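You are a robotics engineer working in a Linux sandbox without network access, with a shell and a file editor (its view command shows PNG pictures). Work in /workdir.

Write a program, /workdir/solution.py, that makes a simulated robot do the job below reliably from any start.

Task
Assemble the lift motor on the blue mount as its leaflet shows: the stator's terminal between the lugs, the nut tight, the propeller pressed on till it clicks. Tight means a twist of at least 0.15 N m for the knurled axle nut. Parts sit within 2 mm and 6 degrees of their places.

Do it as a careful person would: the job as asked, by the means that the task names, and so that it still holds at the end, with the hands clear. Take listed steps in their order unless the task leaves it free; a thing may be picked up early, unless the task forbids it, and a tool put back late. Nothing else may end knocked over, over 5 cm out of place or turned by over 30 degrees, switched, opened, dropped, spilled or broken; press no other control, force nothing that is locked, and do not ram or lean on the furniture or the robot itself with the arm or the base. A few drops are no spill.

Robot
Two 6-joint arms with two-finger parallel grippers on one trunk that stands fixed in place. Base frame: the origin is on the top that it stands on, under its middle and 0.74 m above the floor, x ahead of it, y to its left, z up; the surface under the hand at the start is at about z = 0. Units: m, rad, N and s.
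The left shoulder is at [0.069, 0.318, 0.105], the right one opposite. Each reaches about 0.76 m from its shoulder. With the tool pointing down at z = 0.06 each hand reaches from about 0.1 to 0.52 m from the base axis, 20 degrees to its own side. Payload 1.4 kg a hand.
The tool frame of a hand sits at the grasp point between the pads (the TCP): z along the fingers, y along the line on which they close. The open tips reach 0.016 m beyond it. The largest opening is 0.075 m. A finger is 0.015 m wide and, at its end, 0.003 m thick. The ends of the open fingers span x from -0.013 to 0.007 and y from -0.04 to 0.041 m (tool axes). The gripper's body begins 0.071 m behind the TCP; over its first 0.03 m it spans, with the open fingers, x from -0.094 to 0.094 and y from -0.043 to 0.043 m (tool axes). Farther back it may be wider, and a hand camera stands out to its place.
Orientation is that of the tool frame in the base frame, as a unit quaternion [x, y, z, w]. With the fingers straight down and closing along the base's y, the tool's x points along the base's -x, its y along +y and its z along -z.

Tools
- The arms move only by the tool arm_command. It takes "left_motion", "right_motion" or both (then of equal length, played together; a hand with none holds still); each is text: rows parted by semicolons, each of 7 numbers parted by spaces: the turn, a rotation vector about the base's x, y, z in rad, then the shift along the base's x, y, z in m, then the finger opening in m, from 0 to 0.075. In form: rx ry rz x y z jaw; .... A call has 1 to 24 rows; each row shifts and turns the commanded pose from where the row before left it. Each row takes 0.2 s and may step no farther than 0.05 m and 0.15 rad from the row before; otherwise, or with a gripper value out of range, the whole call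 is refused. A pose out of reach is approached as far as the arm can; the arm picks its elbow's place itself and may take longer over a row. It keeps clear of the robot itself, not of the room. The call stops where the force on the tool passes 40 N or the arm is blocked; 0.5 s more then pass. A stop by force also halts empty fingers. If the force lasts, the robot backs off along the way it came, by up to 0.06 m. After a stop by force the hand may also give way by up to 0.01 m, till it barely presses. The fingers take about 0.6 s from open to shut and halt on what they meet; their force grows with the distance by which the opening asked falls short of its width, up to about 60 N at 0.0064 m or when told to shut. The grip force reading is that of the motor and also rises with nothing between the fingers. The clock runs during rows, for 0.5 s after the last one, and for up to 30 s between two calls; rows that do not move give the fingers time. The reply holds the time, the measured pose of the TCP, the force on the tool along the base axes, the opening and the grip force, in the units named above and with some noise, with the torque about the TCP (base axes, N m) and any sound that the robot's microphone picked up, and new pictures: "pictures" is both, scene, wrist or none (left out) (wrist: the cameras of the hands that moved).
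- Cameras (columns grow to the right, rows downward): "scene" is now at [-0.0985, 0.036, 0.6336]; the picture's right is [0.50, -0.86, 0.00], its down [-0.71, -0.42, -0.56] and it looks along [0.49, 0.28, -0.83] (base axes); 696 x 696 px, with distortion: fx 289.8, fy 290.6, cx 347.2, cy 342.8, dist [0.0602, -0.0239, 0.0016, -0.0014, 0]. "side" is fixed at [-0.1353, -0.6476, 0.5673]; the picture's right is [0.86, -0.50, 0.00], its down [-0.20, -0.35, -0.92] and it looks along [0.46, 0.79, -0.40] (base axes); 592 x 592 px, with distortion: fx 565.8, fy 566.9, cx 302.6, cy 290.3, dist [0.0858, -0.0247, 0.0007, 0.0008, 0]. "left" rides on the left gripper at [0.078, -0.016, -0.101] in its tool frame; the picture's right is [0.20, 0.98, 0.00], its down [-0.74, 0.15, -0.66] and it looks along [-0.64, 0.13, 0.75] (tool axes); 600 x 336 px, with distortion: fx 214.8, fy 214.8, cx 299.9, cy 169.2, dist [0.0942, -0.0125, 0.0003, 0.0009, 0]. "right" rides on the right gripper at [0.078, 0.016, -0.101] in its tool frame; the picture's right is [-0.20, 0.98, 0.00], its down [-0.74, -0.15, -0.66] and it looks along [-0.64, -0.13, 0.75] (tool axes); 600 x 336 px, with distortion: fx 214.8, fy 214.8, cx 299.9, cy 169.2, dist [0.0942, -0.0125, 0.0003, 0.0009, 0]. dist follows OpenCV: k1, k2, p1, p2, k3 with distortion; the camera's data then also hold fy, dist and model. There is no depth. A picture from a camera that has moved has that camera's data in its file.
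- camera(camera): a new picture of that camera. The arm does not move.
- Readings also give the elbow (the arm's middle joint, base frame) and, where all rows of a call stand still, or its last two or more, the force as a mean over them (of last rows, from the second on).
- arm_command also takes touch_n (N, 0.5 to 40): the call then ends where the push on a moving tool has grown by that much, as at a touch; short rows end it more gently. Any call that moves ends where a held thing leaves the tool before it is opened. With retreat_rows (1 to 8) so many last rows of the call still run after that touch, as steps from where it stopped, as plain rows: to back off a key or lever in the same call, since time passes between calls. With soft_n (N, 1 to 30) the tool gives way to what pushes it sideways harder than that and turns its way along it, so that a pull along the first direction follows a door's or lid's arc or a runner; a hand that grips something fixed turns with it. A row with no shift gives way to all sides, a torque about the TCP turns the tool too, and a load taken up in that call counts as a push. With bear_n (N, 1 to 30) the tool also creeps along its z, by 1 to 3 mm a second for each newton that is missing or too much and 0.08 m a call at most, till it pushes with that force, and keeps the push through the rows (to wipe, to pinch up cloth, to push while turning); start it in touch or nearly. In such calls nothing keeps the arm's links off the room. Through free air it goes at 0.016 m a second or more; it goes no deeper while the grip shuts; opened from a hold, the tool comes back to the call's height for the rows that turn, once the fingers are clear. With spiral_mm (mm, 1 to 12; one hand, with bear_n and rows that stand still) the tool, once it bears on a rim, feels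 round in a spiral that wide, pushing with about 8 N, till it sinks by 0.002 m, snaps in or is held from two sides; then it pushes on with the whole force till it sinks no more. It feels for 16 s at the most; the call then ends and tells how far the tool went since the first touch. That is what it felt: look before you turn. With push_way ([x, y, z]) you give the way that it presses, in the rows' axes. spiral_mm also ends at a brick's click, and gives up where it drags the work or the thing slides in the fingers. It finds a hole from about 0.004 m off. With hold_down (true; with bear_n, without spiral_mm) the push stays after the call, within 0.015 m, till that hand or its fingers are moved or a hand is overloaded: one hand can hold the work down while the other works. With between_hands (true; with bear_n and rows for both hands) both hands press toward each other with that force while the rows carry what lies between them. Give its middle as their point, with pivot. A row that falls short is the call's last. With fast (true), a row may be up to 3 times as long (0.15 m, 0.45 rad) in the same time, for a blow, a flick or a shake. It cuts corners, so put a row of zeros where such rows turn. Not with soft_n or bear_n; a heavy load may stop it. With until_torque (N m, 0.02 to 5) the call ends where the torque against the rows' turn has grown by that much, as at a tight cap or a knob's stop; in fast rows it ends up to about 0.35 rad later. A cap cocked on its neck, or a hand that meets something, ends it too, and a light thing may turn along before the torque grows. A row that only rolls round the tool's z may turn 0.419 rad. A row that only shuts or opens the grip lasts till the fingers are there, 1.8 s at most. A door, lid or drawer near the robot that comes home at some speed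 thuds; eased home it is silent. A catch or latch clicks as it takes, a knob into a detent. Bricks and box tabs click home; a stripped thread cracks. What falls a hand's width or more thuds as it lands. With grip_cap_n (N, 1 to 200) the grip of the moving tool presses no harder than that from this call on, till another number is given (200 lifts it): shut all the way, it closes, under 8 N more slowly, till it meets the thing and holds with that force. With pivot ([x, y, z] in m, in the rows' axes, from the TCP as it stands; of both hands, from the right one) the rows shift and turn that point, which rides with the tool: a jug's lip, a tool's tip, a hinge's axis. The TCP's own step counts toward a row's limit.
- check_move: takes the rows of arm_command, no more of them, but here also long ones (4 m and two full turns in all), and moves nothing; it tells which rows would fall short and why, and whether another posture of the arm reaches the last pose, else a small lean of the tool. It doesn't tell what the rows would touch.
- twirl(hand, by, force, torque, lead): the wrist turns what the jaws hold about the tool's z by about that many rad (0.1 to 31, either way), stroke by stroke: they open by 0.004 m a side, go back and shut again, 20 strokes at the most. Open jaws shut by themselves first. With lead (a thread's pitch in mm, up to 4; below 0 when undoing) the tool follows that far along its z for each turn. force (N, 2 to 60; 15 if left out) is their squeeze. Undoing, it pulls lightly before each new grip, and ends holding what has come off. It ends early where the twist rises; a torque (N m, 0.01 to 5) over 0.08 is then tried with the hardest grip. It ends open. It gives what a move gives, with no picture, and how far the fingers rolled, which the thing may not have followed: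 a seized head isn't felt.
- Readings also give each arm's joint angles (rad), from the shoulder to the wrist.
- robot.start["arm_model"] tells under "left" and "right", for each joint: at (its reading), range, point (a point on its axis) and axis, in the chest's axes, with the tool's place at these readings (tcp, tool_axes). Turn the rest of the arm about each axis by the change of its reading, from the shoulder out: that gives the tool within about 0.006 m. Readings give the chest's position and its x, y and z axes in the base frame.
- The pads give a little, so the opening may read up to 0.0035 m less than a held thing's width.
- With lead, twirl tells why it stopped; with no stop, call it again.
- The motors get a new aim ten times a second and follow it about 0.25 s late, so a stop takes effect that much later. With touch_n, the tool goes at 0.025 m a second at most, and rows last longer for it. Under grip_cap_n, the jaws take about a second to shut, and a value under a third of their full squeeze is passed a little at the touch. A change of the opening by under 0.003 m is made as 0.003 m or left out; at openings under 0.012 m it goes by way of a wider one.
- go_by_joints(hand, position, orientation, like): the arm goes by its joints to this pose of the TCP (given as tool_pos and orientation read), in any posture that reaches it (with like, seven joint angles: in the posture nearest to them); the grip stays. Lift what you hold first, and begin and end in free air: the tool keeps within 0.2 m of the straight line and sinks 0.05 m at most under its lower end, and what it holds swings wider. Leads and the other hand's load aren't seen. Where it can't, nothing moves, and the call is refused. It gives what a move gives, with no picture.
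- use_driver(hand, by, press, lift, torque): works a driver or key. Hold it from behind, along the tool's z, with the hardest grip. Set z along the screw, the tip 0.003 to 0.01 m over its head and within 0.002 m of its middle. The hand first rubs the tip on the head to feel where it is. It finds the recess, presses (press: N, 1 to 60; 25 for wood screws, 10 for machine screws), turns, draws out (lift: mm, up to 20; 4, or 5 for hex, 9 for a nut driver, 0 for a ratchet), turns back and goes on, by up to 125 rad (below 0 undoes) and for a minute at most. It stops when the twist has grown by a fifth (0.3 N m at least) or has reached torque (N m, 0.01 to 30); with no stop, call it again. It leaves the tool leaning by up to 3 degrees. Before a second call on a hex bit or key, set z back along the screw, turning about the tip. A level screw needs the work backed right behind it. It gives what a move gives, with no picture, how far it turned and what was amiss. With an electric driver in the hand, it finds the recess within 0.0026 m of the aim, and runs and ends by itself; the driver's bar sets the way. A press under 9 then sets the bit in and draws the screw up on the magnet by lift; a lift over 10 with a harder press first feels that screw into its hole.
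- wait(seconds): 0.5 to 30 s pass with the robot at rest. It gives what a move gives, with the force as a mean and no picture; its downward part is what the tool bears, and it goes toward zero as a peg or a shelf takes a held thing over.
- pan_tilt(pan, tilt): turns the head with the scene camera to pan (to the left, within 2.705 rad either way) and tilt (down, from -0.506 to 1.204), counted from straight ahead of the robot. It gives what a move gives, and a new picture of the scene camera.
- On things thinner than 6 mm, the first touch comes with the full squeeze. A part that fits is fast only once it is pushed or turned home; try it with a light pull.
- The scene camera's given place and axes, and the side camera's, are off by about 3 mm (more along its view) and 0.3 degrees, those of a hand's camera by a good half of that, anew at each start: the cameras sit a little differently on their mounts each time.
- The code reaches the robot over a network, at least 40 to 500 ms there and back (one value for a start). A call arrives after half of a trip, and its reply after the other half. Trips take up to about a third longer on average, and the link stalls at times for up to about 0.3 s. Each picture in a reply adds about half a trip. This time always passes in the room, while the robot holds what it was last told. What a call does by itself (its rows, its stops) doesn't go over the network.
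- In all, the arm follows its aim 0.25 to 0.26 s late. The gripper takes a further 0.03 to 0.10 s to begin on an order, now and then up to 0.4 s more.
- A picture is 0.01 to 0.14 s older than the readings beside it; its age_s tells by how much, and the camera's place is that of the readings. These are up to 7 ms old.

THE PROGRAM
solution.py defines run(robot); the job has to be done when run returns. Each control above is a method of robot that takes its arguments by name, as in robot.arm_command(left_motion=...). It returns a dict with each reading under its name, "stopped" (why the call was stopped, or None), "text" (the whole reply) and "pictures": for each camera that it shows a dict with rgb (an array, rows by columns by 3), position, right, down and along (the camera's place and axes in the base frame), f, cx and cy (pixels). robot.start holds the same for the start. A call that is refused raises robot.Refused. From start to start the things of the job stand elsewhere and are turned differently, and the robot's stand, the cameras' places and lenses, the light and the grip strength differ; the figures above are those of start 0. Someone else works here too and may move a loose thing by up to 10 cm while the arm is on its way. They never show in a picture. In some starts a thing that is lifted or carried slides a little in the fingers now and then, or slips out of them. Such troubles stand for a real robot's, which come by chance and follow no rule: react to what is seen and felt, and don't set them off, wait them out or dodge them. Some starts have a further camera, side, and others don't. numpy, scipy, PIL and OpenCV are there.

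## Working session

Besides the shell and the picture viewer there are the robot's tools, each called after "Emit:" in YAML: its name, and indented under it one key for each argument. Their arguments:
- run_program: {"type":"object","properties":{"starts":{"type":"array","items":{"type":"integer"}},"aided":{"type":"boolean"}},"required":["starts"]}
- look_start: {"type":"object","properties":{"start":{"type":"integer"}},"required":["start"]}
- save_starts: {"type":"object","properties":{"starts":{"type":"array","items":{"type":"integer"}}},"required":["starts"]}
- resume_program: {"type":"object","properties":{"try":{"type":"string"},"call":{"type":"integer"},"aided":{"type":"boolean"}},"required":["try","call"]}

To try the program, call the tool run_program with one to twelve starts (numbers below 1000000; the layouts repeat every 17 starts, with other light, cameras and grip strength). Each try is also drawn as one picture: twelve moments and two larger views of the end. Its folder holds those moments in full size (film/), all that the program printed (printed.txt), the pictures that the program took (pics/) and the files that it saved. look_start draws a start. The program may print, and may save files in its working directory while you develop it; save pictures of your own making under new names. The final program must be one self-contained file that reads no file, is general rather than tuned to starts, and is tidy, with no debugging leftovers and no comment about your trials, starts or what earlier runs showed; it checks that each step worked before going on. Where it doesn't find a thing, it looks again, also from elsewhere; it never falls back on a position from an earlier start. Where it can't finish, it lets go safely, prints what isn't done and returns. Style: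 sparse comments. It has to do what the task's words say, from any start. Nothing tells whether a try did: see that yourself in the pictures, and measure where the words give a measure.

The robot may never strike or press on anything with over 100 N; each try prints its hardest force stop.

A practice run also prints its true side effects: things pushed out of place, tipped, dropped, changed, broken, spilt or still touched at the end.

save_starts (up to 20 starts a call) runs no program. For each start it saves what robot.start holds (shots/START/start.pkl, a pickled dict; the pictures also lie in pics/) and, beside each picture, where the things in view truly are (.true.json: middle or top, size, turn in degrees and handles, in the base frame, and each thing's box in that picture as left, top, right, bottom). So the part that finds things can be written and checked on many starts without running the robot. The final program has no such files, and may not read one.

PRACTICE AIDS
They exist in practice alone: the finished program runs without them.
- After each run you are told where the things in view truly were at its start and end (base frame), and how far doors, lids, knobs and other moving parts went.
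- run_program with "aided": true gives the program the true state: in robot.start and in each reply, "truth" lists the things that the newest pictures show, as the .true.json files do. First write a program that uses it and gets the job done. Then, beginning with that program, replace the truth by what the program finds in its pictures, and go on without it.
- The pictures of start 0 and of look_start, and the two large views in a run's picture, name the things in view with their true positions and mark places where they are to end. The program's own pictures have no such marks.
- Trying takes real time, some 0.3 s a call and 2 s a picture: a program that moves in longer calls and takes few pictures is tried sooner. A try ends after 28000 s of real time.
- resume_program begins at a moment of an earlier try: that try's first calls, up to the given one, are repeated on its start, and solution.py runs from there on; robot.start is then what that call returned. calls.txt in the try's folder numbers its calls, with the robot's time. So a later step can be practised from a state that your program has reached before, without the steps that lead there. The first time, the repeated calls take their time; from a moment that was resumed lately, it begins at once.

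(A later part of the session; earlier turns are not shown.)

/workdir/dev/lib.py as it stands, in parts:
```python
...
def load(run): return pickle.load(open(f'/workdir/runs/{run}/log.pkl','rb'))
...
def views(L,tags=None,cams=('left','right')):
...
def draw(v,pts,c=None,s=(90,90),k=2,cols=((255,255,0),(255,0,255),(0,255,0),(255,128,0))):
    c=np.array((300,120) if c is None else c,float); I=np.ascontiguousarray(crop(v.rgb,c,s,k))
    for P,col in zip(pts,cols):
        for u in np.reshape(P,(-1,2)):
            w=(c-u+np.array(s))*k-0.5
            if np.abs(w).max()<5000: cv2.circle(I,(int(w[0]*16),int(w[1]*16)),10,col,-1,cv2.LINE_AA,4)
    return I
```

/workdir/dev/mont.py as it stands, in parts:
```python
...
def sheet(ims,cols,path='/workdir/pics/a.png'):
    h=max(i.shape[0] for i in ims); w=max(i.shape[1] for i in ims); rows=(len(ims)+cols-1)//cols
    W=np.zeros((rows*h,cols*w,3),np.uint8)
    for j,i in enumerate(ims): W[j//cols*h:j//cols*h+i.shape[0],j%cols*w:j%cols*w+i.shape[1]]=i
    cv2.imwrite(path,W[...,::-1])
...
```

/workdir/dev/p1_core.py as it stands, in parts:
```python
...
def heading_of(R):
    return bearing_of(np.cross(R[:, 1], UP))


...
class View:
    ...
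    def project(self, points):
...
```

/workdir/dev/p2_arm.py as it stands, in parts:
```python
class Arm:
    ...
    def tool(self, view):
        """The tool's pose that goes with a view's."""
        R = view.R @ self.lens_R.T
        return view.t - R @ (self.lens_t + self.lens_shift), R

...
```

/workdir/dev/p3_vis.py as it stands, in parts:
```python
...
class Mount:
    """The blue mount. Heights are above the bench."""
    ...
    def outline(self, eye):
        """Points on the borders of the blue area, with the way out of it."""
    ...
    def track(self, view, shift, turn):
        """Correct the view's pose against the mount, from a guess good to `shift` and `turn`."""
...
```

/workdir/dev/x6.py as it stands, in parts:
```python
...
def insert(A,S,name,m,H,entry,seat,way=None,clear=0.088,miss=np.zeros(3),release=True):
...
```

```bash
cd /workdir/dev; cat p3_vis.py p4_cal.py p6_spot.py p6b_fall.py
```

```text
def tint(view, name):
    """A colour feature of the picture, white-balanced on its grey parts."""
    if "rgb" not in view.cache:
        rgb = view.rgb.astype(np.float32)
        pixels = rgb[::4, ::4].reshape(-1, 3)
        level = pixels.mean(1)
        pale = pixels[(level > np.percentile(level, 45)) & (np.ptp(pixels, axis=1) < 0.3 * level)]
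        pale = pale if len(pale) > 200 else pixels
        cast = np.median(pale / pale.mean(1, keepdims=True), axis=0)
        view.cache["rgb"] = rgb / (cast * np.percentile(pale.mean(1), 30))
    if name not in view.cache:
        r, g, b = np.moveaxis(blur(view.cache["rgb"], 0.6), 2, 0)
        level = (r + g + b) / 3
        view.cache[name] = {
            "light": lambda: level,
            "dark": lambda: -np.minimum(np.max([r, g, b], axis=0), 0.9),
            "blue": lambda: b - r,
            "red": lambda: r - (g + b) / 2,
            "yellow": lambda: (r + g) / 2 - b,
            "green": lambda: g - r,
            "brass": lambda: (g - b) / (level + 0.3),
            "any": lambda: np.log(np.dstack([r, g, b]) + 0.2) / 1.7,
        }[name]()
    return view.cache[name]


def normals(view, points, tangents, outwards):
    uv = view.project(points)
    along = view.project(points + tangents * 1e-4) - uv
    across = np.c_[along[:, 1], -along[:, 0]] / (norm(along, axis=1)[:, None] + 1e-12)
    side = (across * (view.project(points + outwards * 1e-4) - uv)).sum(1)
    return uv, across * np.where(side < 0, -1, 1)[:, None]


def contrast(image, inner, outer):
    """How far the image falls between two places; with several layers, how much it changes."""
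    fall = sample(image, inner) - sample(image, outer)
    return norm(fall, axis=-1) if image.ndim == 3 else fall


def seek_edges(image, uv, across, reach):
    """The steepest fall of the image along each normal: its place and its height."""
    steps = np.arange(-reach - 1, reach + 1.01, 0.25)
    line = uv[:, None] + steps[None, :, None] * across[:, None]
    fall = contrast(image, line[:, :-8], line[:, 8:])
    best = fall.argmax(1)
    rows, k = np.arange(len(uv)), np.clip(best, 1, fall.shape[1] - 2)
    a, b, c = fall[rows, k - 1], fall[rows, k], fall[rows, k + 1]
    offset = steps[4 + k] + 0.25 * np.clip((a - c) / np.minimum(2 * (a - 2 * b + c), -1e-9), -1, 1)
    return uv + offset[:, None] * across, np.where(best == k, b, 0)


def refine(residuals, x, prior, spread, scale, robust=True, rounds=3):
    """Gauss-Newton. Returns the estimate, the information in the data, and the residuals."""
    weight = np.diag(1 / np.asarray(spread) ** 2)
    for _ in range(rounds):
        r = residuals(x)
        J = np.array([(residuals(x + d) - r) / 1e-5 for d in np.eye(len(x)) * 1e-5]).T
        w = 1 / (1 + (r / scale) ** 2) ** 2 / (2 * scale) ** 2 if robust else np.full(len(r), scale ** -2)
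        information = J.T @ (J * w[:, None])
        x = x - np.linalg.solve(information + weight, J.T @ (r * w) + weight @ (x - prior))
    return x, information, residuals(x)


class Mount:
    """The blue mount. Heights are above the bench."""
    HALF, PLATE_NEAR, PLATE_FAR = 0.050, 0.003, 0.0054
    SCREW, SCREW_TOP = 0.040, 0.01055
    FLANGE_R, FLANGE = 0.03115, 0.0301
    TIP = 0.0702

    def __init__(self, centre, yaw):
        self.centre, self.yaw = np.array([centre[0], centre[1], 0.0]), yaw
        self.tip = self.centre + UP * self.TIP

    def outline(self, eye):
        """Points on the borders of the blue area, with the way out of it."""
        points, outwards = [], []
        for way in flat(self.yaw + np.arange(4) * np.pi / 2):
            z = self.PLATE_NEAR if (eye - self.centre) @ way > self.HALF else self.PLATE_FAR
            for s in np.linspace(-0.04, 0.04, 27):
                points.append(way * self.HALF + np.cross(UP, way) * s + UP * z)
                outwards.append(way)
        for way in flat(self.yaw + np.radians(np.arange(-148, 149, 4))):
            points.append(way * self.FLANGE_R + UP * self.FLANGE)
            outwards.append(-way)
        return np.array(points) + self.centre, np.array(outwards)

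    def screws(self):
        corners = flat(self.yaw + np.pi / 4 + np.arange(4) * np.pi / 2)
        return self.centre + corners * self.SCREW * np.sqrt(2) + UP * self.SCREW_TOP

    def align(self, view, reach):
        """Turn the view so that the plate's outline lies roughly on the blue area."""
        blue = np.clip(tint(view, "blue") / (tint(view, "light") + 0.1) / 0.6, 0, 1)
        mask = np.full(blue.shape, 0, np.float32)
        corners = self.centre + flat(self.yaw + np.pi / 4 + np.arange(4) * np.pi / 2) * self.HALF * np.sqrt(2)
        rim = np.concatenate([np.linspace(corners[i - 1], corners[i], 6) for i in range(4)]) + UP * self.PLATE_FAR
        flange = self.centre + flat(np.arange(0, 6.28, 0.2)) * self.FLANGE_R + UP * self.FLANGE
        cv2.fillPoly(mask, [view.project(rim).round().astype(np.int32)], 1.0)
        cv2.fillPoly(mask, [view.project(flange).round().astype(np.int32)], 0.0)
        padded = cv2.copyMakeBorder(blue.astype(np.float32) - 0.3, *[reach] * 4, cv2.BORDER_CONSTANT, value=0)
        dv, du = np.unravel_index(cv2.matchTemplate(padded, mask, cv2.TM_CCORR).argmax(), (2 * reach + 1,) * 2)
        uv = view.project(self.centre)
        seen, aimed = view.rays([uv + [du - reach, dv - reach], uv])
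        view.R = rot(np.cross(seen / norm(seen), aimed / norm(aimed))) @ view.R

    def track(self, view, shift, turn):
        """Correct the view's pose against the mount, from a guess good to `shift` and `turn`."""
        pivot, t0, R0 = self.tip, view.t.copy(), view.R.copy()

        def place(x):
            view.R, view.t = rot(x[3:]) @ R0, pivot + x[:3] + rot(x[3:]) @ (t0 - pivot)

        self.align(view, int(np.clip(2000 * shift + 300 * turn, 8, 60)))
        x = np.r_[0.0, 0.0, 0.0, rotvec(view.R @ R0.T)]
        x[:3] = t0 - pivot - rot(x[3:]) @ (t0 - pivot)
        blue, light = tint(view, "blue"), tint(view, "light")
        pits = blur(light, 2.0) - blur(light, 0.5)
        grid = np.stack(np.meshgrid(*[np.arange(-2, 2.01, 0.2)] * 2), -1).reshape(-1, 2)
        for reach in (10, 6, 3, 2, 1.5):
            place(x)
            points, outwards = self.outline(view.t)
            uv, across = normals(view, points, np.cross(UP, outwards), outwards)
            found, fall = seek_edges(blue, uv, across, reach)
            beyond = found + 3 * across
            good = (view.shows(uv) & (fall > 0.16) & (sample(light, beyond) > 0.5)
                    & (np.abs(sample(blue, beyond)) < 0.2))
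            heads, seen = [], []
            for screw in self.screws() if reach < 3 else []:
                near = view.project(screw) + grid
                depth = map_coordinates(pits, near.T[::-1], order=3, prefilter=False, mode="nearest")
                if view.shows(near).all() and depth.max() > 0.06 and np.abs(grid[depth.argmax()]).max() < 1.9:
                    heads.append(screw)
                    seen.append(near[depth.argmax()])

            def residuals(x):
                place(x)
                edges = ((view.project(points[good]) - found[good]) * across[good]).sum(1)
                dots = (view.project(np.reshape(heads, (-1, 3))) - np.reshape(seen, (-1, 2))).ravel()
                return np.r_[edges, dots, dots, dots, dots]

            x, information, r = refine(residuals, x, np.zeros(6), [shift] * 3 + [turn] * 3, max(0.5, reach / 4))
        doubt = np.linalg.inv(information + np.eye(6)) + np.diag([0.0005] * 3 + [0.003] * 3) ** 2
        view.weight = np.linalg.cholesky(np.linalg.inv(doubt)).T
        view.support = int((np.abs(r[:good.sum()]) < 0.6).sum())
        view.debug = (found[good], np.reshape(seen, (-1, 2)), r)
        return view.support >= 35


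def seat_camera(arm, views):
    """Where the hand camera really sits, from where it shows the open fingertips."""
    light = np.minimum(np.max([tint(view, "light") for view in views], axis=0), 1.05)
    probe = View.__new__(View)
    probe.K, probe.dist, probe.R, probe.t = views[0].K, views[0].dist, arm.lens_R, arm.lens_t
    tips = np.array([[0.006, -0.0389, 0.014], [0.006, 0.0389, 0.014]])
    seen = []
    for uv in np.round(probe.project(tips) + [0, 6]):
        patch = cv2.resize(cv2.getRectSubPix(light, (41, 41), tuple(uv)), None, fx=5, fy=5,
                           interpolation=cv2.INTER_CUBIC)
        dark, bright = np.percentile(patch[-50:], 15), np.median(patch[:50])
        labels = cv2.connectedComponents((patch < (dark + bright) / 2).astype(np.uint8))[1]
        if bright < 1.5 * dark or not labels[-1].any():
            return False
        rows, columns = np.nonzero(labels == np.bincount(labels[-1][labels[-1] > 0]).argmax())
        seen.append(uv + (np.c_[columns, rows][:600].mean(0) - 102) / 5)

    def residuals(shift):
        probe.t = arm.lens_t + shift
        return (probe.project(tips) - seen).ravel()

    shift = least_squares(lambda x: np.r_[residuals(x) / 0.4, x / 0.003], np.zeros(3), x_scale=0.001).x
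    r = residuals(shift)
    if norm(shift) > 0.009 or np.abs(r).max() > 1.5:
        return False
    arm.lens_shift = shift
    return True


CELL = 0.002
BENCH = np.stack(np.meshgrid(np.arange(-0.04, 0.66, CELL), np.arange(-0.52, 0.76, CELL), indexing="ij"), -1)
# For each part: the height at which it is sought, radii in mm, and the features' levels at those radii.
LOOKS = {
    "bearing": (0.024, [0, 7, 10, 14], {"red": [0.15, 0.35, 0.2, 0], "yellow": [0, 0.02, 0.02, 0]}),
    "spacer": (0.024, [0, 7, 11], {"red": [0.1, 0.07, 0], "yellow": [0.25, 0.2, 0]}),
    "stator": (0.028, [0, 15, 19, 23, 30], {"red": [-0.06, -0.14, 0, 0.17, 0], "yellow": [0.03, 0.14, 0.17, 0.16, 0]}),
    "bell": (0.023, [0, 8, 23, 34], {"red": [0.65, 0.95, 0.95, 0], "yellow": [-0.06, -0.11, -0.11, 0]}),
    "nut": (0.026, [0, 2, 4, 7, 12], {"pit": [0.8, 0.62, 0.15, -0.15, 0], "red": [0] * 5, "yellow": [0] * 5}),
}


def overhead(view, height):
    """Colour features on a level plane, as if seen from above. Bare bench and board read zero."""
    if height not in view.cache:
        uv = view.project(np.dstack([BENCH, np.full(BENCH.shape[:2], height)]))
        shown = view.shows(uv).astype(np.float32)
        tint(view, "light")
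        r, g, b = np.moveaxis(cv2.remap(view.cache["rgb"], uv.astype(np.float32), None, cv2.INTER_LINEAR), 2, 0)
        level = (r + g + b) / 3
        coarse = np.clip(np.where(shown, level, 1) * 100, 0, 255).astype(np.uint8)[::2, ::2]
        ground = cv2.resize(cv2.medianBlur(coarse, 25), level.shape[::-1]) / np.float32(100) + 0.1
        logs = np.log(level + 0.15)
        features = {"red": (r - g) / (level + 0.2), "yellow": (g - b) / (level + 0.2),
                    "dark": np.clip(1.6 - 2 * (level + 0.1) / ground, 0, 0.7), "pit": blur(logs, 2) - logs,
                    "hole": cv2.erode(logs, np.uint8(np.abs(np.hypot(*patch(0.01)) - 0.0075) < 0.001)) - logs}
        view.cache[height] = {name: image * shown for name, image in features.items()}
    return view.cache[height]


def match(features, template, window, floor=0.15):
    """How much each place looks like the template, from 0 to 1."""
    def spread(image, kernel):
        return cv2.filter2D(image, -1, kernel.astype(np.float32), borderType=cv2.BORDER_CONSTANT)

    power = sum((image ** 2).sum() for image in template.values())
    product = sum(spread(features[name], image) for name, image in template.items())
    energy = np.maximum(spread(sum(features[name] ** 2 for name in template), window), 0)
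    return product / np.sqrt((energy + floor * power) * power)


def patch(radius):
    """Forward and leftward distances on a square of cells."""
    n = int(radius / CELL)
    return np.mgrid[-n:n + 1, -n:n + 1] * CELL


def peaks(score, least, count=4):
    rows, columns = np.nonzero((score > least) & (score == cv2.dilate(score, np.ones((13, 13)))))
    return sorted(zip(score[rows, columns], rows, columns), reverse=True)[:count]


def spot_round(view, shape, allowed):
    radii = np.hypot(*patch(shape.radius + 0.014))
    height, marks, levels = LOOKS[shape.name]
    template = {name: np.interp(radii * 1000, marks, level) for name, level in levels.items()}
    score = match(overhead(view, height), template, radii < shape.radius + 0.014) * allowed
    if shape is NUT:
        score *= np.clip(0.5 + cv2.dilate(overhead(view, height)["hole"], np.ones((3, 3))), 0, 1)
    return [(s, Place(np.r_[BENCH[i, j], height])) for s, i, j in peaks(score, 0.4)]


def spot_propeller(view, allowed):
    dark = {"dark": cv2.resize(overhead(view, 0.012)["dark"], None, fx=0.5, fy=0.5, interpolation=cv2.INTER_AREA)}
    x, y = patch(0.08) * 2
    angles, scores = np.radians(np.arange(0, 180, 5)), []
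    for angle in angles:
        along, across = np.abs(x * np.cos(angle) + y * np.sin(angle)), np.abs(y * np.cos(angle) - x * np.sin(angle))
        width = np.interp(along, [0, 0.012, 0.022, 0.05, 0.08, 0.14], [0.02, 0.018, 0.009, 0.016, 0.014, 0.004])
        body = 0.6 * np.clip((width - across) / 0.006 + 0.5, 0, 1) * (along < 0.14)
        scores.append(match(dark, {"dark": body}, (across < 0.036) & (along < 0.16)))
    score = np.max(scores, 0) * allowed[::2, ::2]
    best = angles[np.argmax(scores, 0)]
    return [(s, Place(np.r_[BENCH[2 * i, 2 * j] + CELL / 2, 0.04], UP, flat(best[i, j])))
            for s, i, j in peaks(score, 0.4)]


def spot(view, shape, allowed):
    """Places that look like the part, best first, each with its score."""
    found = spot_propeller(view, allowed) if shape is PROPELLER else spot_round(view, shape, allowed)
    if shape in (BEARING, SPACER):
        # The stator's windings and terminal have their colours.
        stators = [place.top for score, place in spot_round(view, STATOR, allowed) if score > 0.6]
        found = [(score - 0.15 * any(norm(place.top - top) < 0.048 for top in stators), place)
                 for score, place in found]
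    return sorted(found, key=lambda pair: -pair[0])


def spot_mount(view, allowed):
    """The best match of the blue plate, as (score, mount)."""
    features = overhead(view, 0.005)
    blue = {"blue": np.clip(-features["red"] - features["yellow"], 0, 0.8) * (features["red"] < 0)}
    x, y = patch(0.09)
    best = (0, None)
    for yaw in np.radians(np.arange(-44, 46, 2)):
        reach = np.maximum(np.abs(x * np.cos(yaw) + y * np.sin(yaw)), np.abs(y * np.cos(yaw) - x * np.sin(yaw)))
        plate = np.clip((Mount.HALF - reach) / CELL + 0.5, 0, 1) * (np.hypot(x, y) > 0.04)
        score = match(blue, {"blue": 0.8 * plate}, (reach < 0.065) & (np.hypot(x, y) > 0.04)) * allowed
        if score.max() > best[0]:
            best = (score.max(), Mount(BENCH.reshape(-1, 2)[score.argmax()], yaw))
    return best


SHINE, STEEL, BLACK, HOLLOW = [(level,) * 3 for level in (1.3, 0.75, 0.28, 0.1)]
SEAL, BRASS, BORE, GLINT = (0.8, 0.35, 0.35), (0.8, 0.63, 0.27), (0.45, 0.35, 0.12), (1.6, 1.35, 0.65)
RED, COPPER, GREEN = (0.75, 0.12, 0.2), (0.8, 0.5, 0.3), (0.35, 0.5, 0.35)
# Each part from top to bottom as coloured pieces, each the hull of circles given by radius and depth in mm.
BODIES = {
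    "bearing": [(BLACK, 4, 0), (STEEL, 5.8, 0), (SEAL, 9.3, 0), (STEEL, 11, 0, 11, 7), (SEAL, 9.3, 7), (STEEL, 5.8, 7),
                (BLACK, 4, 7)],
    "spacer": [(BORE, 4.2, 0), (BRASS, 6.9, 0, 6.9, 10), (BORE, 4.2, 10)],
    "stator": [(BLACK, 17, 0), (GREEN, 20, 0), (COPPER, 25, 2, 25, 20), (GREEN, 20, 22), (BLACK, 17, 22)],
    "bell": [(STEEL, 9, 0), (RED, 14, 0, 29, 5, 29, 9), (BLACK, 29, 9, 29, 28), (RED, 24, 23)],
    "nut": [(BLACK, 3.9, 0), (SHINE, 12.6, 0), (STEEL, 12.6, 0, 12.6, 12), (SHINE, 12.6, 12),
            (STEEL, 6.3, 12, 6.3, 19), (BLACK, 3.9, 19)],
    "propeller": [(BLACK, 1, 0, 10, 4, 15, 9, 18, 16, 18.7, 22, 18.7, 40), (HOLLOW, 15.5, 40)],
}


AXES = [flat(angle) * np.sin(tilt) + UP * np.cos(tilt)
        for tilt, count in ((0, 1), (0.45, 8), (np.pi / 2, 18), (1.9, 14), (2.7, 8), (np.pi, 1))
        for angle in np.arange(count) * 2 * np.pi / count]


def bench_colours(view, known):
    """The bench from above. What this view doesn't show stays as it was known."""
    uv = view.project(np.dstack([BENCH, np.full(BENCH.shape[:2], 0.012)]))
    colours = cv2.remap(tint(view, "any"), uv.astype(np.float32), None, cv2.INTER_LINEAR)
    return np.where(view.shows(uv)[..., None], colours, known)


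def relief(colours, radius):
    """How much a thing of this radius stands out from its surroundings. NaN where the bench is unseen."""
    seen = np.isfinite(colours).astype(np.float32)
    inner, outer = (blur(np.nan_to_num(colours), sigma) / (blur(seen, sigma) + 1e-3)
                    for sigma in np.array([0.33, 1.5]) * radius / CELL)
    return norm(inner - outer + 0 * colours, axis=-1)


def free_room(colours):
    """How far each place is from anything but bare bench."""
    return cv2.distanceTransform(np.uint8(relief(colours, 0.012) < 0.06), cv2.DIST_L2, 5) * CELL


def spot_changes(before, now, shape, near, allowed):
    """Places where something of the part's size has turned up, the likeliest first."""
    new = np.nan_to_num(np.fmin(relief(now - before, shape.radius), relief(now, shape.radius)))
    score = blur(new, shape.radius / CELL / 3) * allowed / (1 + (norm(BENCH - near[:2], axis=-1) / 0.15) ** 2)
    return [Place(np.r_[BENCH[i, j], 0.022]) for _, i, j in peaks(score, 0.05, 2)]


def traits(rgb):
    """Edges, whichever side is the brighter, and colours."""
    dx, dy = (cv2.Sobel(np.log(rgb + 0.15), -1, *order, scale=0.125) for order in ((1, 0), (0, 1)))
    strength = (dx * dx + dy * dy).mean(2) + 0.01
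    r, g, b = np.moveaxis(rgb, 2, 0)
    level = (r + g + b) / 3
    return {"square": blur((dx * dx - dy * dy).mean(2) / strength, 1),
            "oblique": blur((2 * dx * dy).mean(2) / strength, 1),
            "red": 1.5 * (r - g) / (level + 0.2), "yellow": 1.5 * (g - b) / (level + 0.2),
            "dark": np.maximum(0.7 - 1.3 * level, 0)}


def paint(view, shape, middle, axis, half):
    """A small picture of the part, centred on its middle."""
    picture = np.ones((2 * half + 1, 2 * half + 1, 3), np.float32)
    ring = flat(np.linspace(0, 6.1, 24)) @ np.linalg.svd(axis[None])[2][[1, 2, 0]]
    top, corner = middle + axis * shape.height / 2, view.project(middle) - half
    for colour, *circles in BODIES[shape.name][::-1 if (view.t - middle) @ axis > 0 else 1]:
        radii, depths = np.reshape(circles, (-1, 2, 1, 1)).swapaxes(0, 1) / 1000
        uv = view.project(top + ring * radii - axis * depths).reshape(-1, 2) - corner
        cv2.fillConvexPoly(picture, cv2.convexHull((uv * 16).astype(np.int32)), colour, shift=4)
    sight = (view.t - middle) / norm(view.t - middle)
    if shape in (NUT, SPACER):
        # Glints run along the side.
        ways = ring[::2][ring[::2] @ sight > 0.1] if shape is NUT else [ring[(ring @ (sight + UP / 2)).argmax()]]
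        for way in ways:
            ends = top + way * (shape.radius - 0.001) - np.outer([0.001, min(0.011, shape.height - 0.001)], axis)
            ends = (view.project(ends) - corner).round().astype(int).tolist()
            cv2.line(picture, *ends, SHINE if shape is NUT else GLINT)
    return picture


def match_pose(views, shape, middle, axes, reach):
    """The likeliest pose near a place, as (score, middle, axis)."""
    steps = np.linspace(-reach, reach, 29)
    grid = middle + np.stack(np.meshgrid(steps, steps, np.linspace(-0.008, 0.008, 9)), -1).reshape(-1, 3)
    # A part is likelier to stand or lie than to lean.
    scores = np.outer([-0.02 * np.sqrt(abs(axis[2]) * norm(axis[:2]) * 2) for axis in axes], np.ones(len(grid)))
    for view in views:
        scale = 1.2 * view.K[0, 0] / max((middle - view.t) @ view.R[:, 2], 0.1)
        half = int(scale * np.hypot(shape.radius, shape.height / 2)) + 5
        wide, centre = half + int(scale * (reach + 0.008)), view.project(middle)
        seen = traits(blur(cv2.getRectSubPix(tint(view, "rgb"), (2 * wide + 1,) * 2, tuple(centre)), 0.8))
        uv = view.project(grid) - centre + wide
        for score, axis in zip(scores, axes):
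            picture = paint(view, shape, middle, axis, half)
            window = cv2.dilate(np.uint8(picture[..., 1] != 1), np.ones((7, 7)))
            fit = match(seen, traits(blur(picture, 1.0)), window)
            score += sample(0.7 * cv2.dilate(fit, np.ones((3, 3))) + 0.3 * fit, uv) / len(views)
    i, j = np.unravel_index(scores.argmax(), scores.shape)
    return scores[i, j], grid[j], axes[i]


def how_it_lies(views, shape, near):
    """The pose of a part that may have tipped over, as (score, middle, axis)."""
    _, middle, axis = match_pose(views, shape, np.r_[near[:2], 0.016], AXES, 0.028)
    sides, turns = np.linalg.svd(axis[None])[2][1:], np.linspace(-0.26, 0.26, 5)
    return match_pose(views, shape, middle, AXES[:1] + [rot([a, b] @ sides) @ axis for a in turns for b in turns], 0.01)
```

```bash
cd /workdir/dev; cat dbg.py lib.py e14.py rv.py mk.sh final.sh summ.py ed.py; cat /tmp/ov.sh /tmp/g1.py /tmp/mh.py; ls /workdir/runs | tail -30
```

```text
import pickle
np.set_printoptions(precision=4, suppress=True, linewidth=170)
LOG, TAG, JOB = [], [''], []
class Spy:
    def __init__(s, robot): s.r = robot; s.start = robot.start; s.Refused = robot.Refused
    def __getattr__(s, name):
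        f = getattr(s.r, name)
        def call(**kw):
            import sys
            fr = fr0 = sys._getframe(1); names = []
            while fr is not None and len(names) < 9: names.append(fr.f_code.co_name); fr = fr.f_back
            r = f(**kw)
            cmd = fr0.f_locals.get('commands') if name == 'arm_command' else None
            j = JOB[0] if JOB else None
            e = dict(call=name, kw=kw, r=r, tag=(STEPS[min(len(j.done), 6)].shape.name + ':' + '<'.join(n for n in names if n not in ('look', 'send', 'follow', 'move', 'run', 'assemble', 'fit'))) if j else TAG[0])
            if cmd is not None: e['cmd'] = np.array(cmd); e['side'] = fr0.f_locals['self'].side; e['goal'] = fr0.f_back.f_locals.get('last')
            if name == 'camera':
                e['cam'] = kw['camera']
                for a in j.arms if j else []:
                    if a.side == kw['camera']: e['cal'] = (a.errors.copy(), a.lens_shift.copy())
            if j and j.mount: e['mount'] = (j.mount.centre, j.mount.yaw)
            if j: e['held'] = j.held and (j.held.top.copy(), j.held.axis.copy()); e['done'] = len(j.done)
            if j:
                pl = lambda p: p and (p.top.copy(), p.axis.copy(), p.way)
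                e['state'] = dict(arms=[dict(errors=a.errors.copy(), sightings=list(a.sightings), bias=a.bias.copy(), friction=a.friction.copy(), lens_readings=list(a.lens_readings[-15:]), lens_shift=a.lens_shift.copy(), middle=a.middle) for a in j.arms], arm=j.arm.side, pegs=list(j.pegs), held=pl(j.held), last_seen=pl(j.last_seen), heading=j.heading, felt=j.felt, taken=j.taken and (pl(j.taken[0]), j.taken[1]))
            LOG.append(e)
            x = [l for l in r['text'].split('\n') if not l.startswith(('left_', 'right_', 'clock', 'chest', 'head', 'left joints', 'right joints', 'stops so', 'taken', 'fingers rolled', 'strokes'))]
            if x: OUT.append('   ! %d %s %s' % (len(LOG), name, x))
            return r
        return call
OUT = []
def dump(robot):
    pickle.dump([dict(call='start', r=robot.start)] + LOG, open('log.pkl', 'wb')); open('notes.txt', 'w').write('\n'.join(OUT) + '\n')
    print('calls', len(LOG), 'clock', [e['r']['clock'] for e in LOG if 'clock' in e['r']][-1:], [l[:90] for l in OUT if 'MISHAP' in l or '!' in l and 'snap' not in l and 'torque grew' not in l][:12])
def truth(r, name): return [t for t in r.get('truth', []) if name in t['name'] and 'leaf' not in t['name']]
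def true(shape, place):
    T = truth([e for e in LOG if 'cam' in e][-1]['r'], {'bearing': 'ball', 'bell': 'rotor bell'}.get(shape.name, shape.name))
    if not T: return ''
    t = min(T, key=lambda t: norm(np.array(t['centre']) - place.top))
    return 'T(%d %d z%d-%d t%s y%s)' % (*[round(v * 1000) for v in t['centre'][:2] + t['foot_top_z']], t['tilt'], t['yaw'])
def note(*a):
    def f(v):
        if isinstance(v, np.ndarray): return '[' + ' '.join('%.1f' % x for x in v * 1000) + ']'
        if isinstance(v, (float, np.floating)): return '%.3f' % v
        return str(v)
    OUT.append('%d ' % len(LOG) + ' '.join(f(v) for v in a))
import pickle,sys,time
exec(''.join(open('/workdir/dev/'+f).read() for f in sorted(__import__('os').listdir('/workdir/dev')) if f.startswith('p') and f[1].isdigit()))
from mont import sheet,crop
np.set_printoptions(precision=3, suppress=True, linewidth=190)
def load(run): return pickle.load(open(f'/workdir/runs/{run}/log.pkl','rb'))
class Fake:
    def __init__(s,start): s.start=start
def views(L,tags=None,cams=('left','right')):
    arms={s:Arm(Fake(L[0]['r']),s) for s in ('left','right')}; out=[]
    for i,e in enumerate(L):
        if 'left_joint angles' in e['r']:
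            for a in arms.values(): a.read(e['r'])
        if e.get('cam') in cams and (tags is None or any(e['tag'].startswith(t) for t in tags)):
            v=View(e['r']['pictures'][e['cam']]); v.side=e['cam']; v.tag=e['tag']; v.i=i; v.e=e
            if v.side in arms:
                A=arms[v.side]; tR=v.R@A.lens_R.T; v.q=A.chain.solve(v.t-tR@A.lens_t,tR,A.q); v.gap=A.gap; v.A=A; cal=e.get('cal')
            if v.side in arms:
                if cal: A.errors,A.lens_shift=cal
                A.mask(v)
            out.append(v)
    return arms,out
def draw(v,pts,c=None,s=(90,90),k=2,cols=((255,255,0),(255,0,255),(0,255,0),(255,128,0))):
    c=np.array((300,120) if c is None else c,float); I=np.ascontiguousarray(crop(v.rgb,c,s,k))
    for P,col in zip(pts,cols):
        for u in np.reshape(P,(-1,2)):
            w=(c-u+np.array(s))*k-0.5
            if np.abs(w).max()<5000: cv2.circle(I,(int(w[0]*16),int(w[1]*16)),10,col,-1,cv2.LINE_AA,4)
    return I
def run(robot):
    robot = Spy(robot); job = Job(robot); JOB[:] = [job]; rnd = np.random.default_rng(int(robot.start['left_tool_pos'][0] * 1e5)); res = []
    try:
        job.find_mount()
        for arm in job.by_reach(job.mount.centre): job.use(arm)
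        for k in WHICH:
            step = STEPS[k]
            job.done = STEPS[:k]; job.last_seen = None; name = {'bearing': 'ball', 'bell': 'rotor bell', 'spacer': 'brass', 'nut': 'axle nut', 'propeller': 'spinner'}.get(step.shape.name, step.shape.name)
            job.before.setdefault(step.shape, job.bench)
            for attempt in range(ROUNDS + 1):
                n0 = len(LOG)
                for job.tries in range(4):
                    note('==', step.shape.name, job.tries)
                    try:
                        if job.tries: job.recover()
                        job.take(job.find()); job.lift(); break
                    except Mishap as m: note('MISHAP', m)
                else:
                    res.append((step.shape.name[:4], 'FAIL')); job.recover(); break
                if attempt: res.append((step.shape.name[:4], job.tries, sum('overturn' in l and int(l.split()[0]) > n0 for l in OUT), len(LOG) - n0))
                arm = job.arm
                try:
                    if attempt == ROUNDS: job.put_back(); break
                    p, R = arm.pose(); h = heading_of(R)
                    if step.shape is PROPELLER:
                        job.move(arm, np.r_[p[:2], 0.13], R, step=0.015)
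                    else:
                        job.move(arm, np.r_[p[:2], 0.08], R, step=0.015)
                        job.move(arm, np.r_[p[:2], rnd.uniform(0.05, 0.08)], attitude(arm.outward(p) + rnd.uniform(-1, 1), 1.0))
                    job.last_seen, job.held = job.held.moved(*arm.pose()), None; job.fallen.add(step.shape)
                    arm.grip(arm.gap + 0.005); job.recover()
                except Mishap as m: note('MISHAP', m); job.held = None; job.recover()
    finally:
        dump(robot); print(res)
WHICH = (6, 5, 4); ROUNDS = 2


def revive(robot, run, call):
    L = pickle.load(open(f'/workdir/runs/{run}/log.pkl', 'rb'))
    now = robot.start; robot.start = L[0]['r']
    job = Job(robot); JOB[:] = [job]; e = L[min(call + 1, len(L) - 1)]; st = e['state']
    pl = lambda p: p and Place(*p)
    for arm, a in zip(job.arms, st['arms']):
        last = [x for x in L[:call + 1] if 'left_joint angles' in x['r']][-1]['r']
        arm.read(now if 'left_joint angles' in now else last); arm.command = arm.q; arm.jaw = OPEN
        for k, v in a.items(): setattr(arm, k, v)
        for x in L[:call + 1]:
            if x.get('side') == arm.side:
                if not x['r']['stopped']: arm.command = x['cmd'][-1]
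                arm.jaw = float(x['kw'][arm.side + '_motion'].split()[-1])
    job.mount = Mount(*e['mount']); job.done = STEPS[:e['done']]
    job.arm = job.left if st['arm'] == 'left' else job.right
    job.pegs, job.held, job.last_seen, job.heading = st['pegs'], pl(st['held']), pl(st['last_seen']), st['heading']
    job.felt = st.get('felt', False)
    job.taken = st['taken'] and (pl(st['taken'][0]), st['taken'][1])
    return job
#!/bin/sh
cd /workdir/dev; cat p[0-9]*.py dbg.py "$@" > ../solution.py; python -m py_compile ../solution.py; rm -rf ../__pycache__
#!/bin/sh
cd /workdir/dev; cat p[0-9]*.py | grep -vE '^\s*note\(|# debug$|view\.debug' > ../solution.py; python -m py_compile ../solution.py; rm -rf ../__pycache__; awk 'length>120{print FILENAME": "FNR" long"}' ../solution.py; wc -l ../solution.py
import sys,re,glob
for pat in sys.argv[1:]:
  for d in sorted(glob.glob(f'/workdir/runs/{pat}*')):
    try: lines=open(d+'/notes.txt').read().split('\n')
    except FileNotFoundError: continue
    out=[];cur=None
    for l in lines:
        w=l.split()
        if len(w)<2: continue
        if w[1]=='==': cur=dict(name=w[2][:4]+('' if w[3]=='0' else '#'+w[3]),at=int(w[0]),insp=0,miss=0,foot=0,enter=0,stroke=0,plan='',mis='',ax=''); out.append(cur)
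        if cur is None: continue
        k={'inspect':'insp'}.get(w[1],w[1])
        if k in ('insp','miss','foot','enter','stroke'): cur[k]+=1
        if k=='plan': cur['plan']+=w[2][0]+w[4][1:4]
        if k=='MISHAP': cur['mis']=' !'+' '.join(w[2:9])
    print(d.split('/')[-1],' | '.join('%s@%d %s i%d m%d f%d e%d%s%s'%(c['name'],c['at'],c['plan'],c['insp'],c['miss'],c['foot'],c['enter'],' s%d'%c['stroke'] if c['stroke'] else '',c['mis']) for c in out))
def sub(f,a,b,n=1):
    s=open(f).read(); assert s.count(a)>=1,(f,a); assert n==0 or s.count(a)==n,(f,a,s.count(a)); open(f,'w').write(s.replace(a,b))
for d in /workdir/runs/$1*; do echo "=== $d"; grep -E " (==|lies|overturn|reach|carried|down|MISHAP) |  ! " $d/notes.txt | grep -v "heard" | sed 's/\.000//g; s/\.0\([] )]\)/\1/g' | cut -c1-140; done
import sys; sys.path.insert(0,'/workdir/dev')
from lib import *
# usage: run name size calls...
run,name,h=sys.argv[1],sys.argv[2],int(sys.argv[3]); calls=[int(x) for x in sys.argv[4:]]
L=load(run); arms,V=views(L); ims=[]
for c in calls:
    for v in [v for v in V if v.i<=abs(c)][-3 if c>0 else -1:]:
        T=[t for t in v.e['r'].get('truth',[]) if name in t['name']]
        ims.append(np.ascontiguousarray(crop(v.rgb,v.project(np.array(T[0]['centre'])) if T else (300,150),(h,h),120//h)))
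sheet(ims,6)
import sys,glob,re
pat,key=sys.argv[1:3]
for d in sorted(glob.glob(f'/workdir/runs/{pat}*')):
    L=open(d+'/notes.txt').read().split('\n')
    for i,l in enumerate(L):
        if 'MISHAP' in l and key in l:
            j=max(k for k in range(i) if ' == ' in L[k]); seg=L[j:i]
            ms=[x for x in seg if ' measure ' in x]
            print(d.split('/')[-1],L[j],'|',[x.split(' ',2)[2] for x in seg if ' plan ' in x][-1:],'|',ms[-1].split(' ',2)[2] if ms else '')
            print('    ',' '.join(x.split('miss ')[1] for x in seg if ' miss ' in x))
019_start23
019_start26
019_start27
019_start29
019_start30
020_start23
021_start17
021_start19
021_start21
021_start22
021_start25
021_start28
021_start30
021_start31
021_start32
021_start33
022_start19
023_start19
024_start34
024_start35
024_start36
024_start37
024_start39
024_start43
024_start47
024_start50
025_start51
025_start52
026_start53
026_start54
```

```bash
cd /workdir; for s in 30 31 32; do echo == $s; grep -n -A14 "== propeller 0" runs/021_start$s/notes.txt | head -3; grep -B6 -A12 "mount isn't" runs/021_start$s/notes.txt | cut -c1-170; done; cat dev/mont.py
```

```text
== 30
324:372 == propeller 0
325-375 inspect 0.816 0.696 [260.6 178.1 35.2] [-990.8 135.4 -0.1] T(263 176 z0-40 t0 y82.0)
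326-375 plan left 0.644 0.150 -0.090 0.372
380 measure 0.554 [258.6 174.5 36.3] [-1.4 -4.3] [-997.8 66.9 -1.1] T(263 176 z0-40 t0 y82.0)
380  miss [-1.3 -1.3 0.5]
382 measure 0.622 [258.7 174.4 36.5] [-2.7 -5.8] [-997.3 73.4 -2.3] T(263 176 z0-40 t0 y82.0)
382  miss [0.0 0.3 0.7]
383 grip 0.037
384  held 0.531 [-3.5 -0.4 -18.3] [-147.5 -24.9] 0.617 [-3.2 -1.0 -18.9] 
388 MISHAP the mount isn't in sight
388 == propeller 1
391 MISHAP the mount isn't in sight
391 == propeller 2
395  enter [-58.4 179.2 0.6] [-2.7 0.4 4.5]
396  enter [-58.8 179.4 0.6] [-2.6 1.2 8.1]
397  enter [-58.7 178.8 1.0] [-2.0 -0.4 10.5]
402 inspect 0.787 0.603 [256.6 179.3 37.0] [-988.0 154.8 -0.2] T(260 178 z0-40 t0 y81.0)
402 plan left 1.436 0.150 -0.104 0.372
405 measure 0.742 [256.5 176.5 35.1] [-0.6 -2.1] [-993.1 116.9 -0.3] T(260 178 z0-40 t0 y81.0)
405  miss [1.5 -3.5 -2.0]
407 measure 0.790 [255.8 175.8 35.7] [-1.1 -4.5] [-994.5 104.5 -0.6] T(260 178 z0-40 t0 y81.0)
407  miss [-1.1 -0.7 -1.5]
409 measure 0.608 [255.3 175.8 36.5] [-1.9 -6.1] [-995.7 92.2 -1.3] T(260 178 z0-40 t0 y81.0)
409  miss [0.5 -1.4 0.2]
== 31
334:381 == propeller 0
335-385 inspect 0.800 0.804 [318.4 203.4 37.8] [877.9 478.9 0.1] T(322 200 z0-40 t0 y120.0)
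336-385 plan left 0.649 0.150 0.357 0.184
392 measure 0.645 [317.3 199.9 38.8] [1.6 -4.5] [841.0 541.1 1.1] T(322 200 z0-40 t0 y120.0)
392  miss [2.0 -3.2 2.5]
394 measure 0.662 [317.4 199.5 39.0] [1.6 -5.8] [841.6 540.1 1.8] T(322 200 z0-40 t0 y120.0)
394  miss [-0.3 -0.9 1.0]
395 grip 0.037
396  held 0.612 [-3.4 -0.5 -18.6] [-156.4 -17.5] 0.612 [-3.5 -0.7 -18.6] 
400 MISHAP the mount isn't in sight
400 == propeller 1
403  held 0.578 [-2.9 -0.7 -18.6] [-156.7 -17.1] 0.565 [-2.9 -0.9 -18.3] 
403  foot 38 [1.0 2.4 92.2] [5.4 -2.0] T(370 53 z89-132 t1 y90.0)
405  held 0.578 [-3.0 -0.7 -18.5] [-156.2 -19.4] 0.609 [-2.7 -1.1 -18.5] 
405  foot 36 [2.0 1.3 88.0] [-1.4 -2.1] T(371 51 z85-126 t1 y87.0)
407  held 0.556 [-3.1 -0.7 -18.4] [-154.1 -22.1] 0.652 [-2.8 -0.9 -18.3] 
407  foot 39 [0.6 -0.7 87.4] [5.5 10.3] T(369 50 z83-128 t2 y87.0)
408  enter [-1.2 -2.0 -4.8] [-1.9 2.0 -0.7]
409  enter [-1.0 -1.6 -6.0] [-1.0 1.5 0.3]
410  enter [-1.3 -1.4 -7.7] [0.8 -0.3 1.5]
411  held 0.500 [-3.2 -0.7 -18.3] [-150.9 -22.0] 0.609 [-3.0 -0.5 -18.0] 
411  foot 62 [0.1 -0.4 70.5] [37.8 -18.2] T(369 50 z62-116 t3 y87.0)
== 32
348:402 == propeller 0
349-405 inspect 0.787 0.786 [321.0 204.2 37.1] [-937.1 349.1 0.0] T(315 205 z0-40 t0 y-110.0)
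350-405 plan left 0.686 0.150 -0.504 0.176
410 measure 0.703 [320.5 199.8 36.7] [-0.4 -2.4] [-957.5 288.6 0.4] T(315 205 z0-40 t0 y-110.0)
410  miss [0.2 -0.6 1.8]
412 measure 0.581 [320.3 200.7 37.5] [-0.9 -3.0] [-960.1 279.5 0.0] T(315 205 z0-40 t0 y-110.0)
412  miss [-0.5 1.1 -0.0]
413 grip 0.037
414  held 0.580 [-2.4 -0.1 -18.0] [-156.7 -9.5] 0.617 [-2.4 -0.7 -18.6] 
418 MISHAP the mount isn't in sight
418 == propeller 1
421 MISHAP the mount isn't in sight
421 == propeller 2
425  enter [-57.9 152.4 0.5] [-2.4 0.2 3.7]
426  enter [-58.1 152.8 0.5] [-3.5 0.4 6.3]
427  enter [-58.6 152.6 0.7] [-3.5 1.4 9.2]
432 inspect 0.768 0.750 [315.4 203.9 38.3] [-932.1 362.3 0.2] T(310 204 z0-40 t0 y-111.0)
432 plan left 1.248 0.150 -0.510 0.176
435 measure 0.694 [315.5 200.0 36.8] [-1.0 -2.6] [-946.8 321.8 -0.1] T(310 204 z0-40 t0 y-111.0)
435  miss [0.4 -3.1 -0.6]
437 measure 0.688 [315.4 199.5 36.9] [-1.6 -4.4] [-950.5 310.6 -0.1] T(310 204 z0-40 t0 y-111.0)
437  miss [0.6 -1.0 -0.2]
439 measure 0.649 [315.3 200.3 37.8] [-2.3 -4.9] [-956.4 292.0 -0.8] T(310 204 z0-40 t0 y-111.0)
439  miss [-0.3 0.1 0.7]
import pickle,sys,numpy as np,cv2
def pics(run,tag=None):
    L=pickle.load(open(f'/workdir/runs/{run}/log.pkl','rb'))
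    return [e for e in L if 'cam' in e and (tag is None or e['tag'] in tag)]
def im(e): return e['r']['pictures'][e['cam']]
def sheet(ims,cols,path='/workdir/pics/a.png'):
    h=max(i.shape[0] for i in ims); w=max(i.shape[1] for i in ims); rows=(len(ims)+cols-1)//cols
    W=np.zeros((rows*h,cols*w,3),np.uint8)
    for j,i in enumerate(ims): W[j//cols*h:j//cols*h+i.shape[0],j%cols*w:j%cols*w+i.shape[1]]=i
    cv2.imwrite(path,W[...,::-1])
def crop(rgb,c=(300,150),s=(100,100),k=2):
    a=cv2.getRectSubPix(np.ascontiguousarray(rgb),(2*s[0],2*s[1]),(float(c[0]),float(c[1])))
    return cv2.resize(a[::-1,::-1],None,fx=k,fy=k,interpolation=cv2.INTER_CUBIC)
```

```bash
cd /workdir; cat > /tmp/m1.py <<'E'
import sys; sys.path.insert(0,'/workdir/dev')
from lib import *
ims=[]
for run,calls in (('021_start30',(388,)),('021_start31',(400,403)),('021_start32',(418,))):
    L=load(run); arms,V=views(L)
    for v in V:
        if v.i in calls:
            M=Mount(*v.e['mount']); ok=M.track(v,0.004,0.015); print(run,v.i,ok,v.support,len(v.debug[0]),len(v.debug[1]))
            pts,_=M.outline(v.t)
            ims.append(draw(v,[v.project(pts),v.debug[0],v.debug[1]],c=(300,120),s=(130,110),k=3))
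sheet(ims,2)
E
python /tmp/m1.py
```

```text
021_start30 388 False 31 32 1
021_start31 400 False 31 32 1
021_start31 403 True 38 38 1
021_start32 418 False 33 33 1
```

View /workdir/pics/a.png

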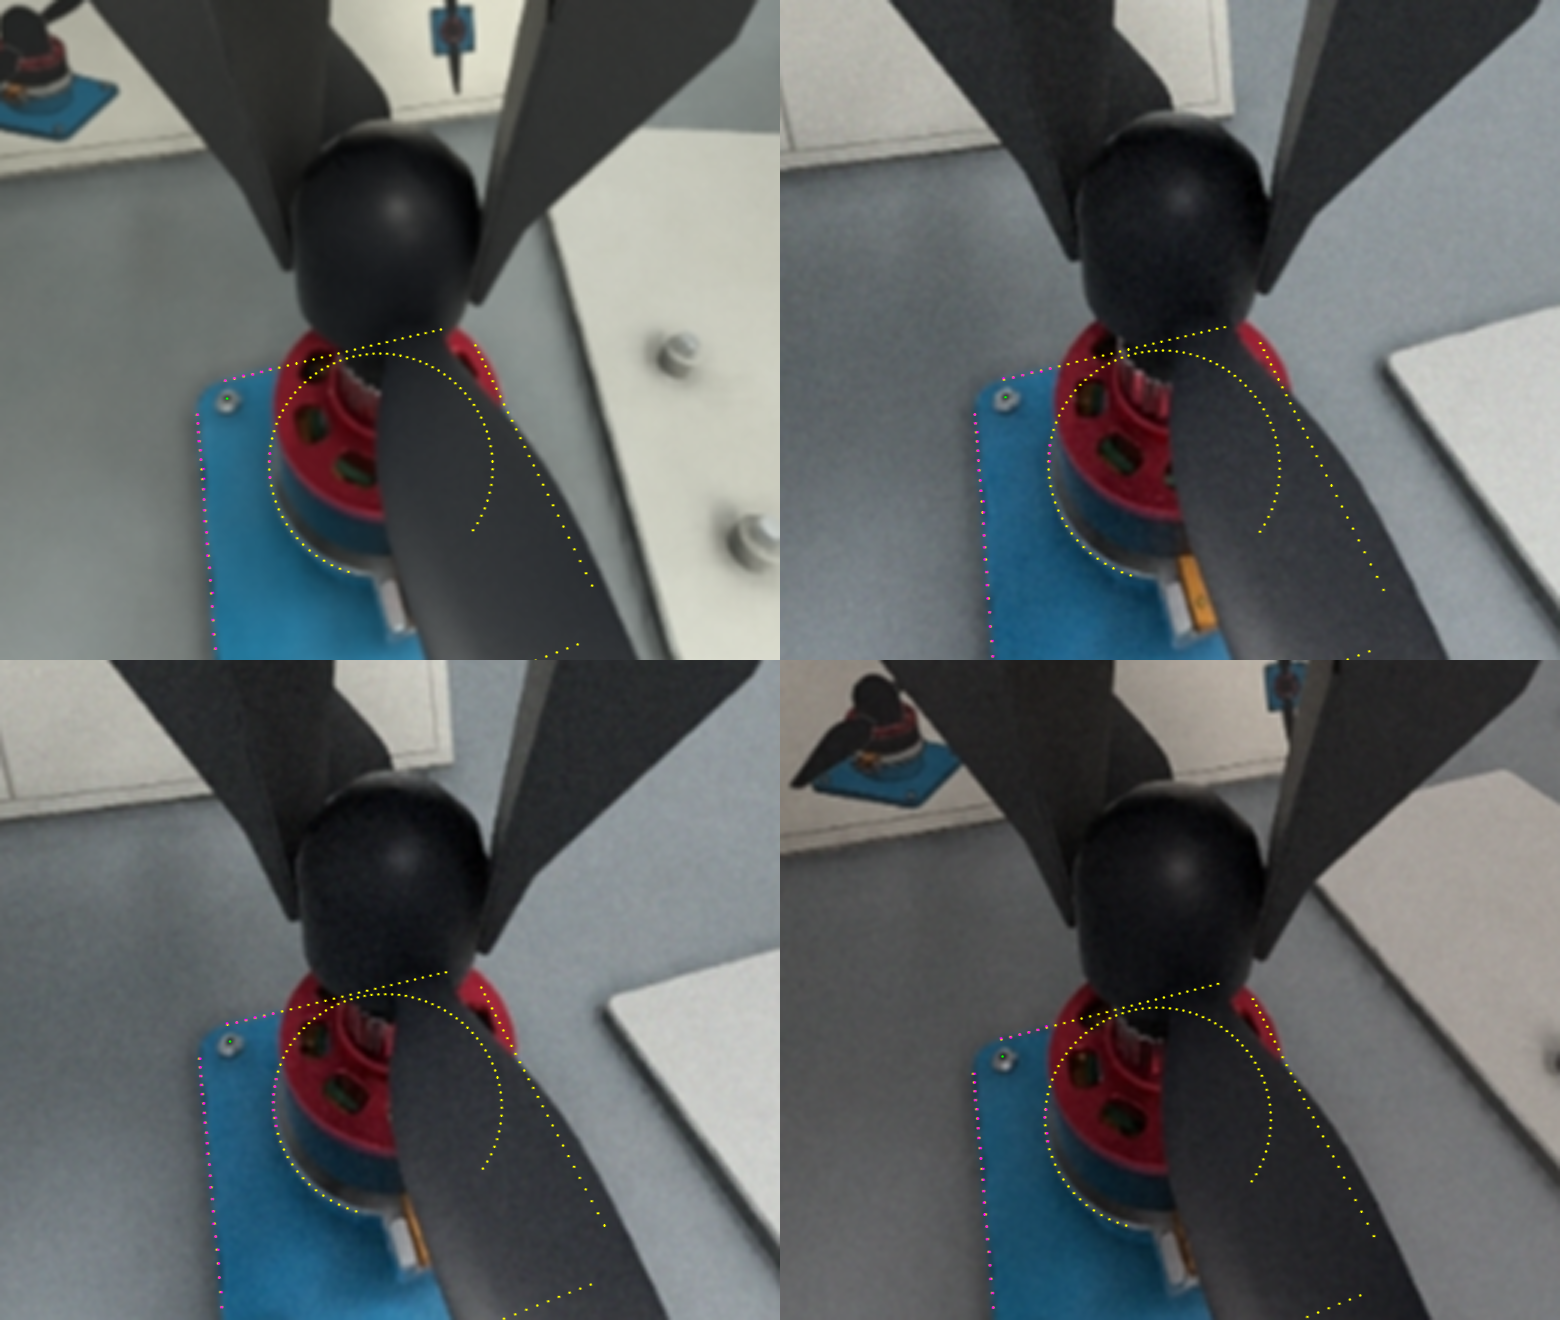

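```bash
cd /workdir; cat > /tmp/m1.py <<'E'
import sys,glob; sys.path.insert(0,'/workdir/dev')
from lib import *
ims=[]
for run in ('021_start30','021_start17','021_start19','021_start21','021_start22','021_start25','021_start33','019_start23','019_start26','019_start27'):
    L=load(run); arms,V=views(L,tags=('propeller:',))
    V=[v for v in V if 'gauge' in v.tag]
    for k,v in enumerate(V):
        M=Mount(*v.e['mount']); ok=M.track(v,0.004,0.015)
        if k==0:
            pts,_=M.outline(v.t)
            ims.append(draw(v,[v.project(pts),v.debug[0],v.debug[1]],c=(300,130),s=(110,130),k=2))
    print(run,[v.support for v in V], V and np.round(heading_of(V[0].A.tool(V[0])[1]),2))
sheet(ims,4)
E
python /tmp/m1.py
```

```text
021_start30 [31, 34, 34, 51, 40, 55] -0.51
021_start17 [69, 73, 68, 69, 73] 0.47
021_start19 [] []
021_start21 [38, 51, 47, 67] -0.5
021_start22 [] []
021_start25 [36, 43, 63] -0.5
021_start33 [63, 64, 65, 69] 0.49
019_start23 [65, 65, 65, 66, 66] -0.47
019_start26 [70, 72, 71, 72, 71, 73, 76] 0.48
019_start27 [69, 65, 62, 66, 67] -0.46
```

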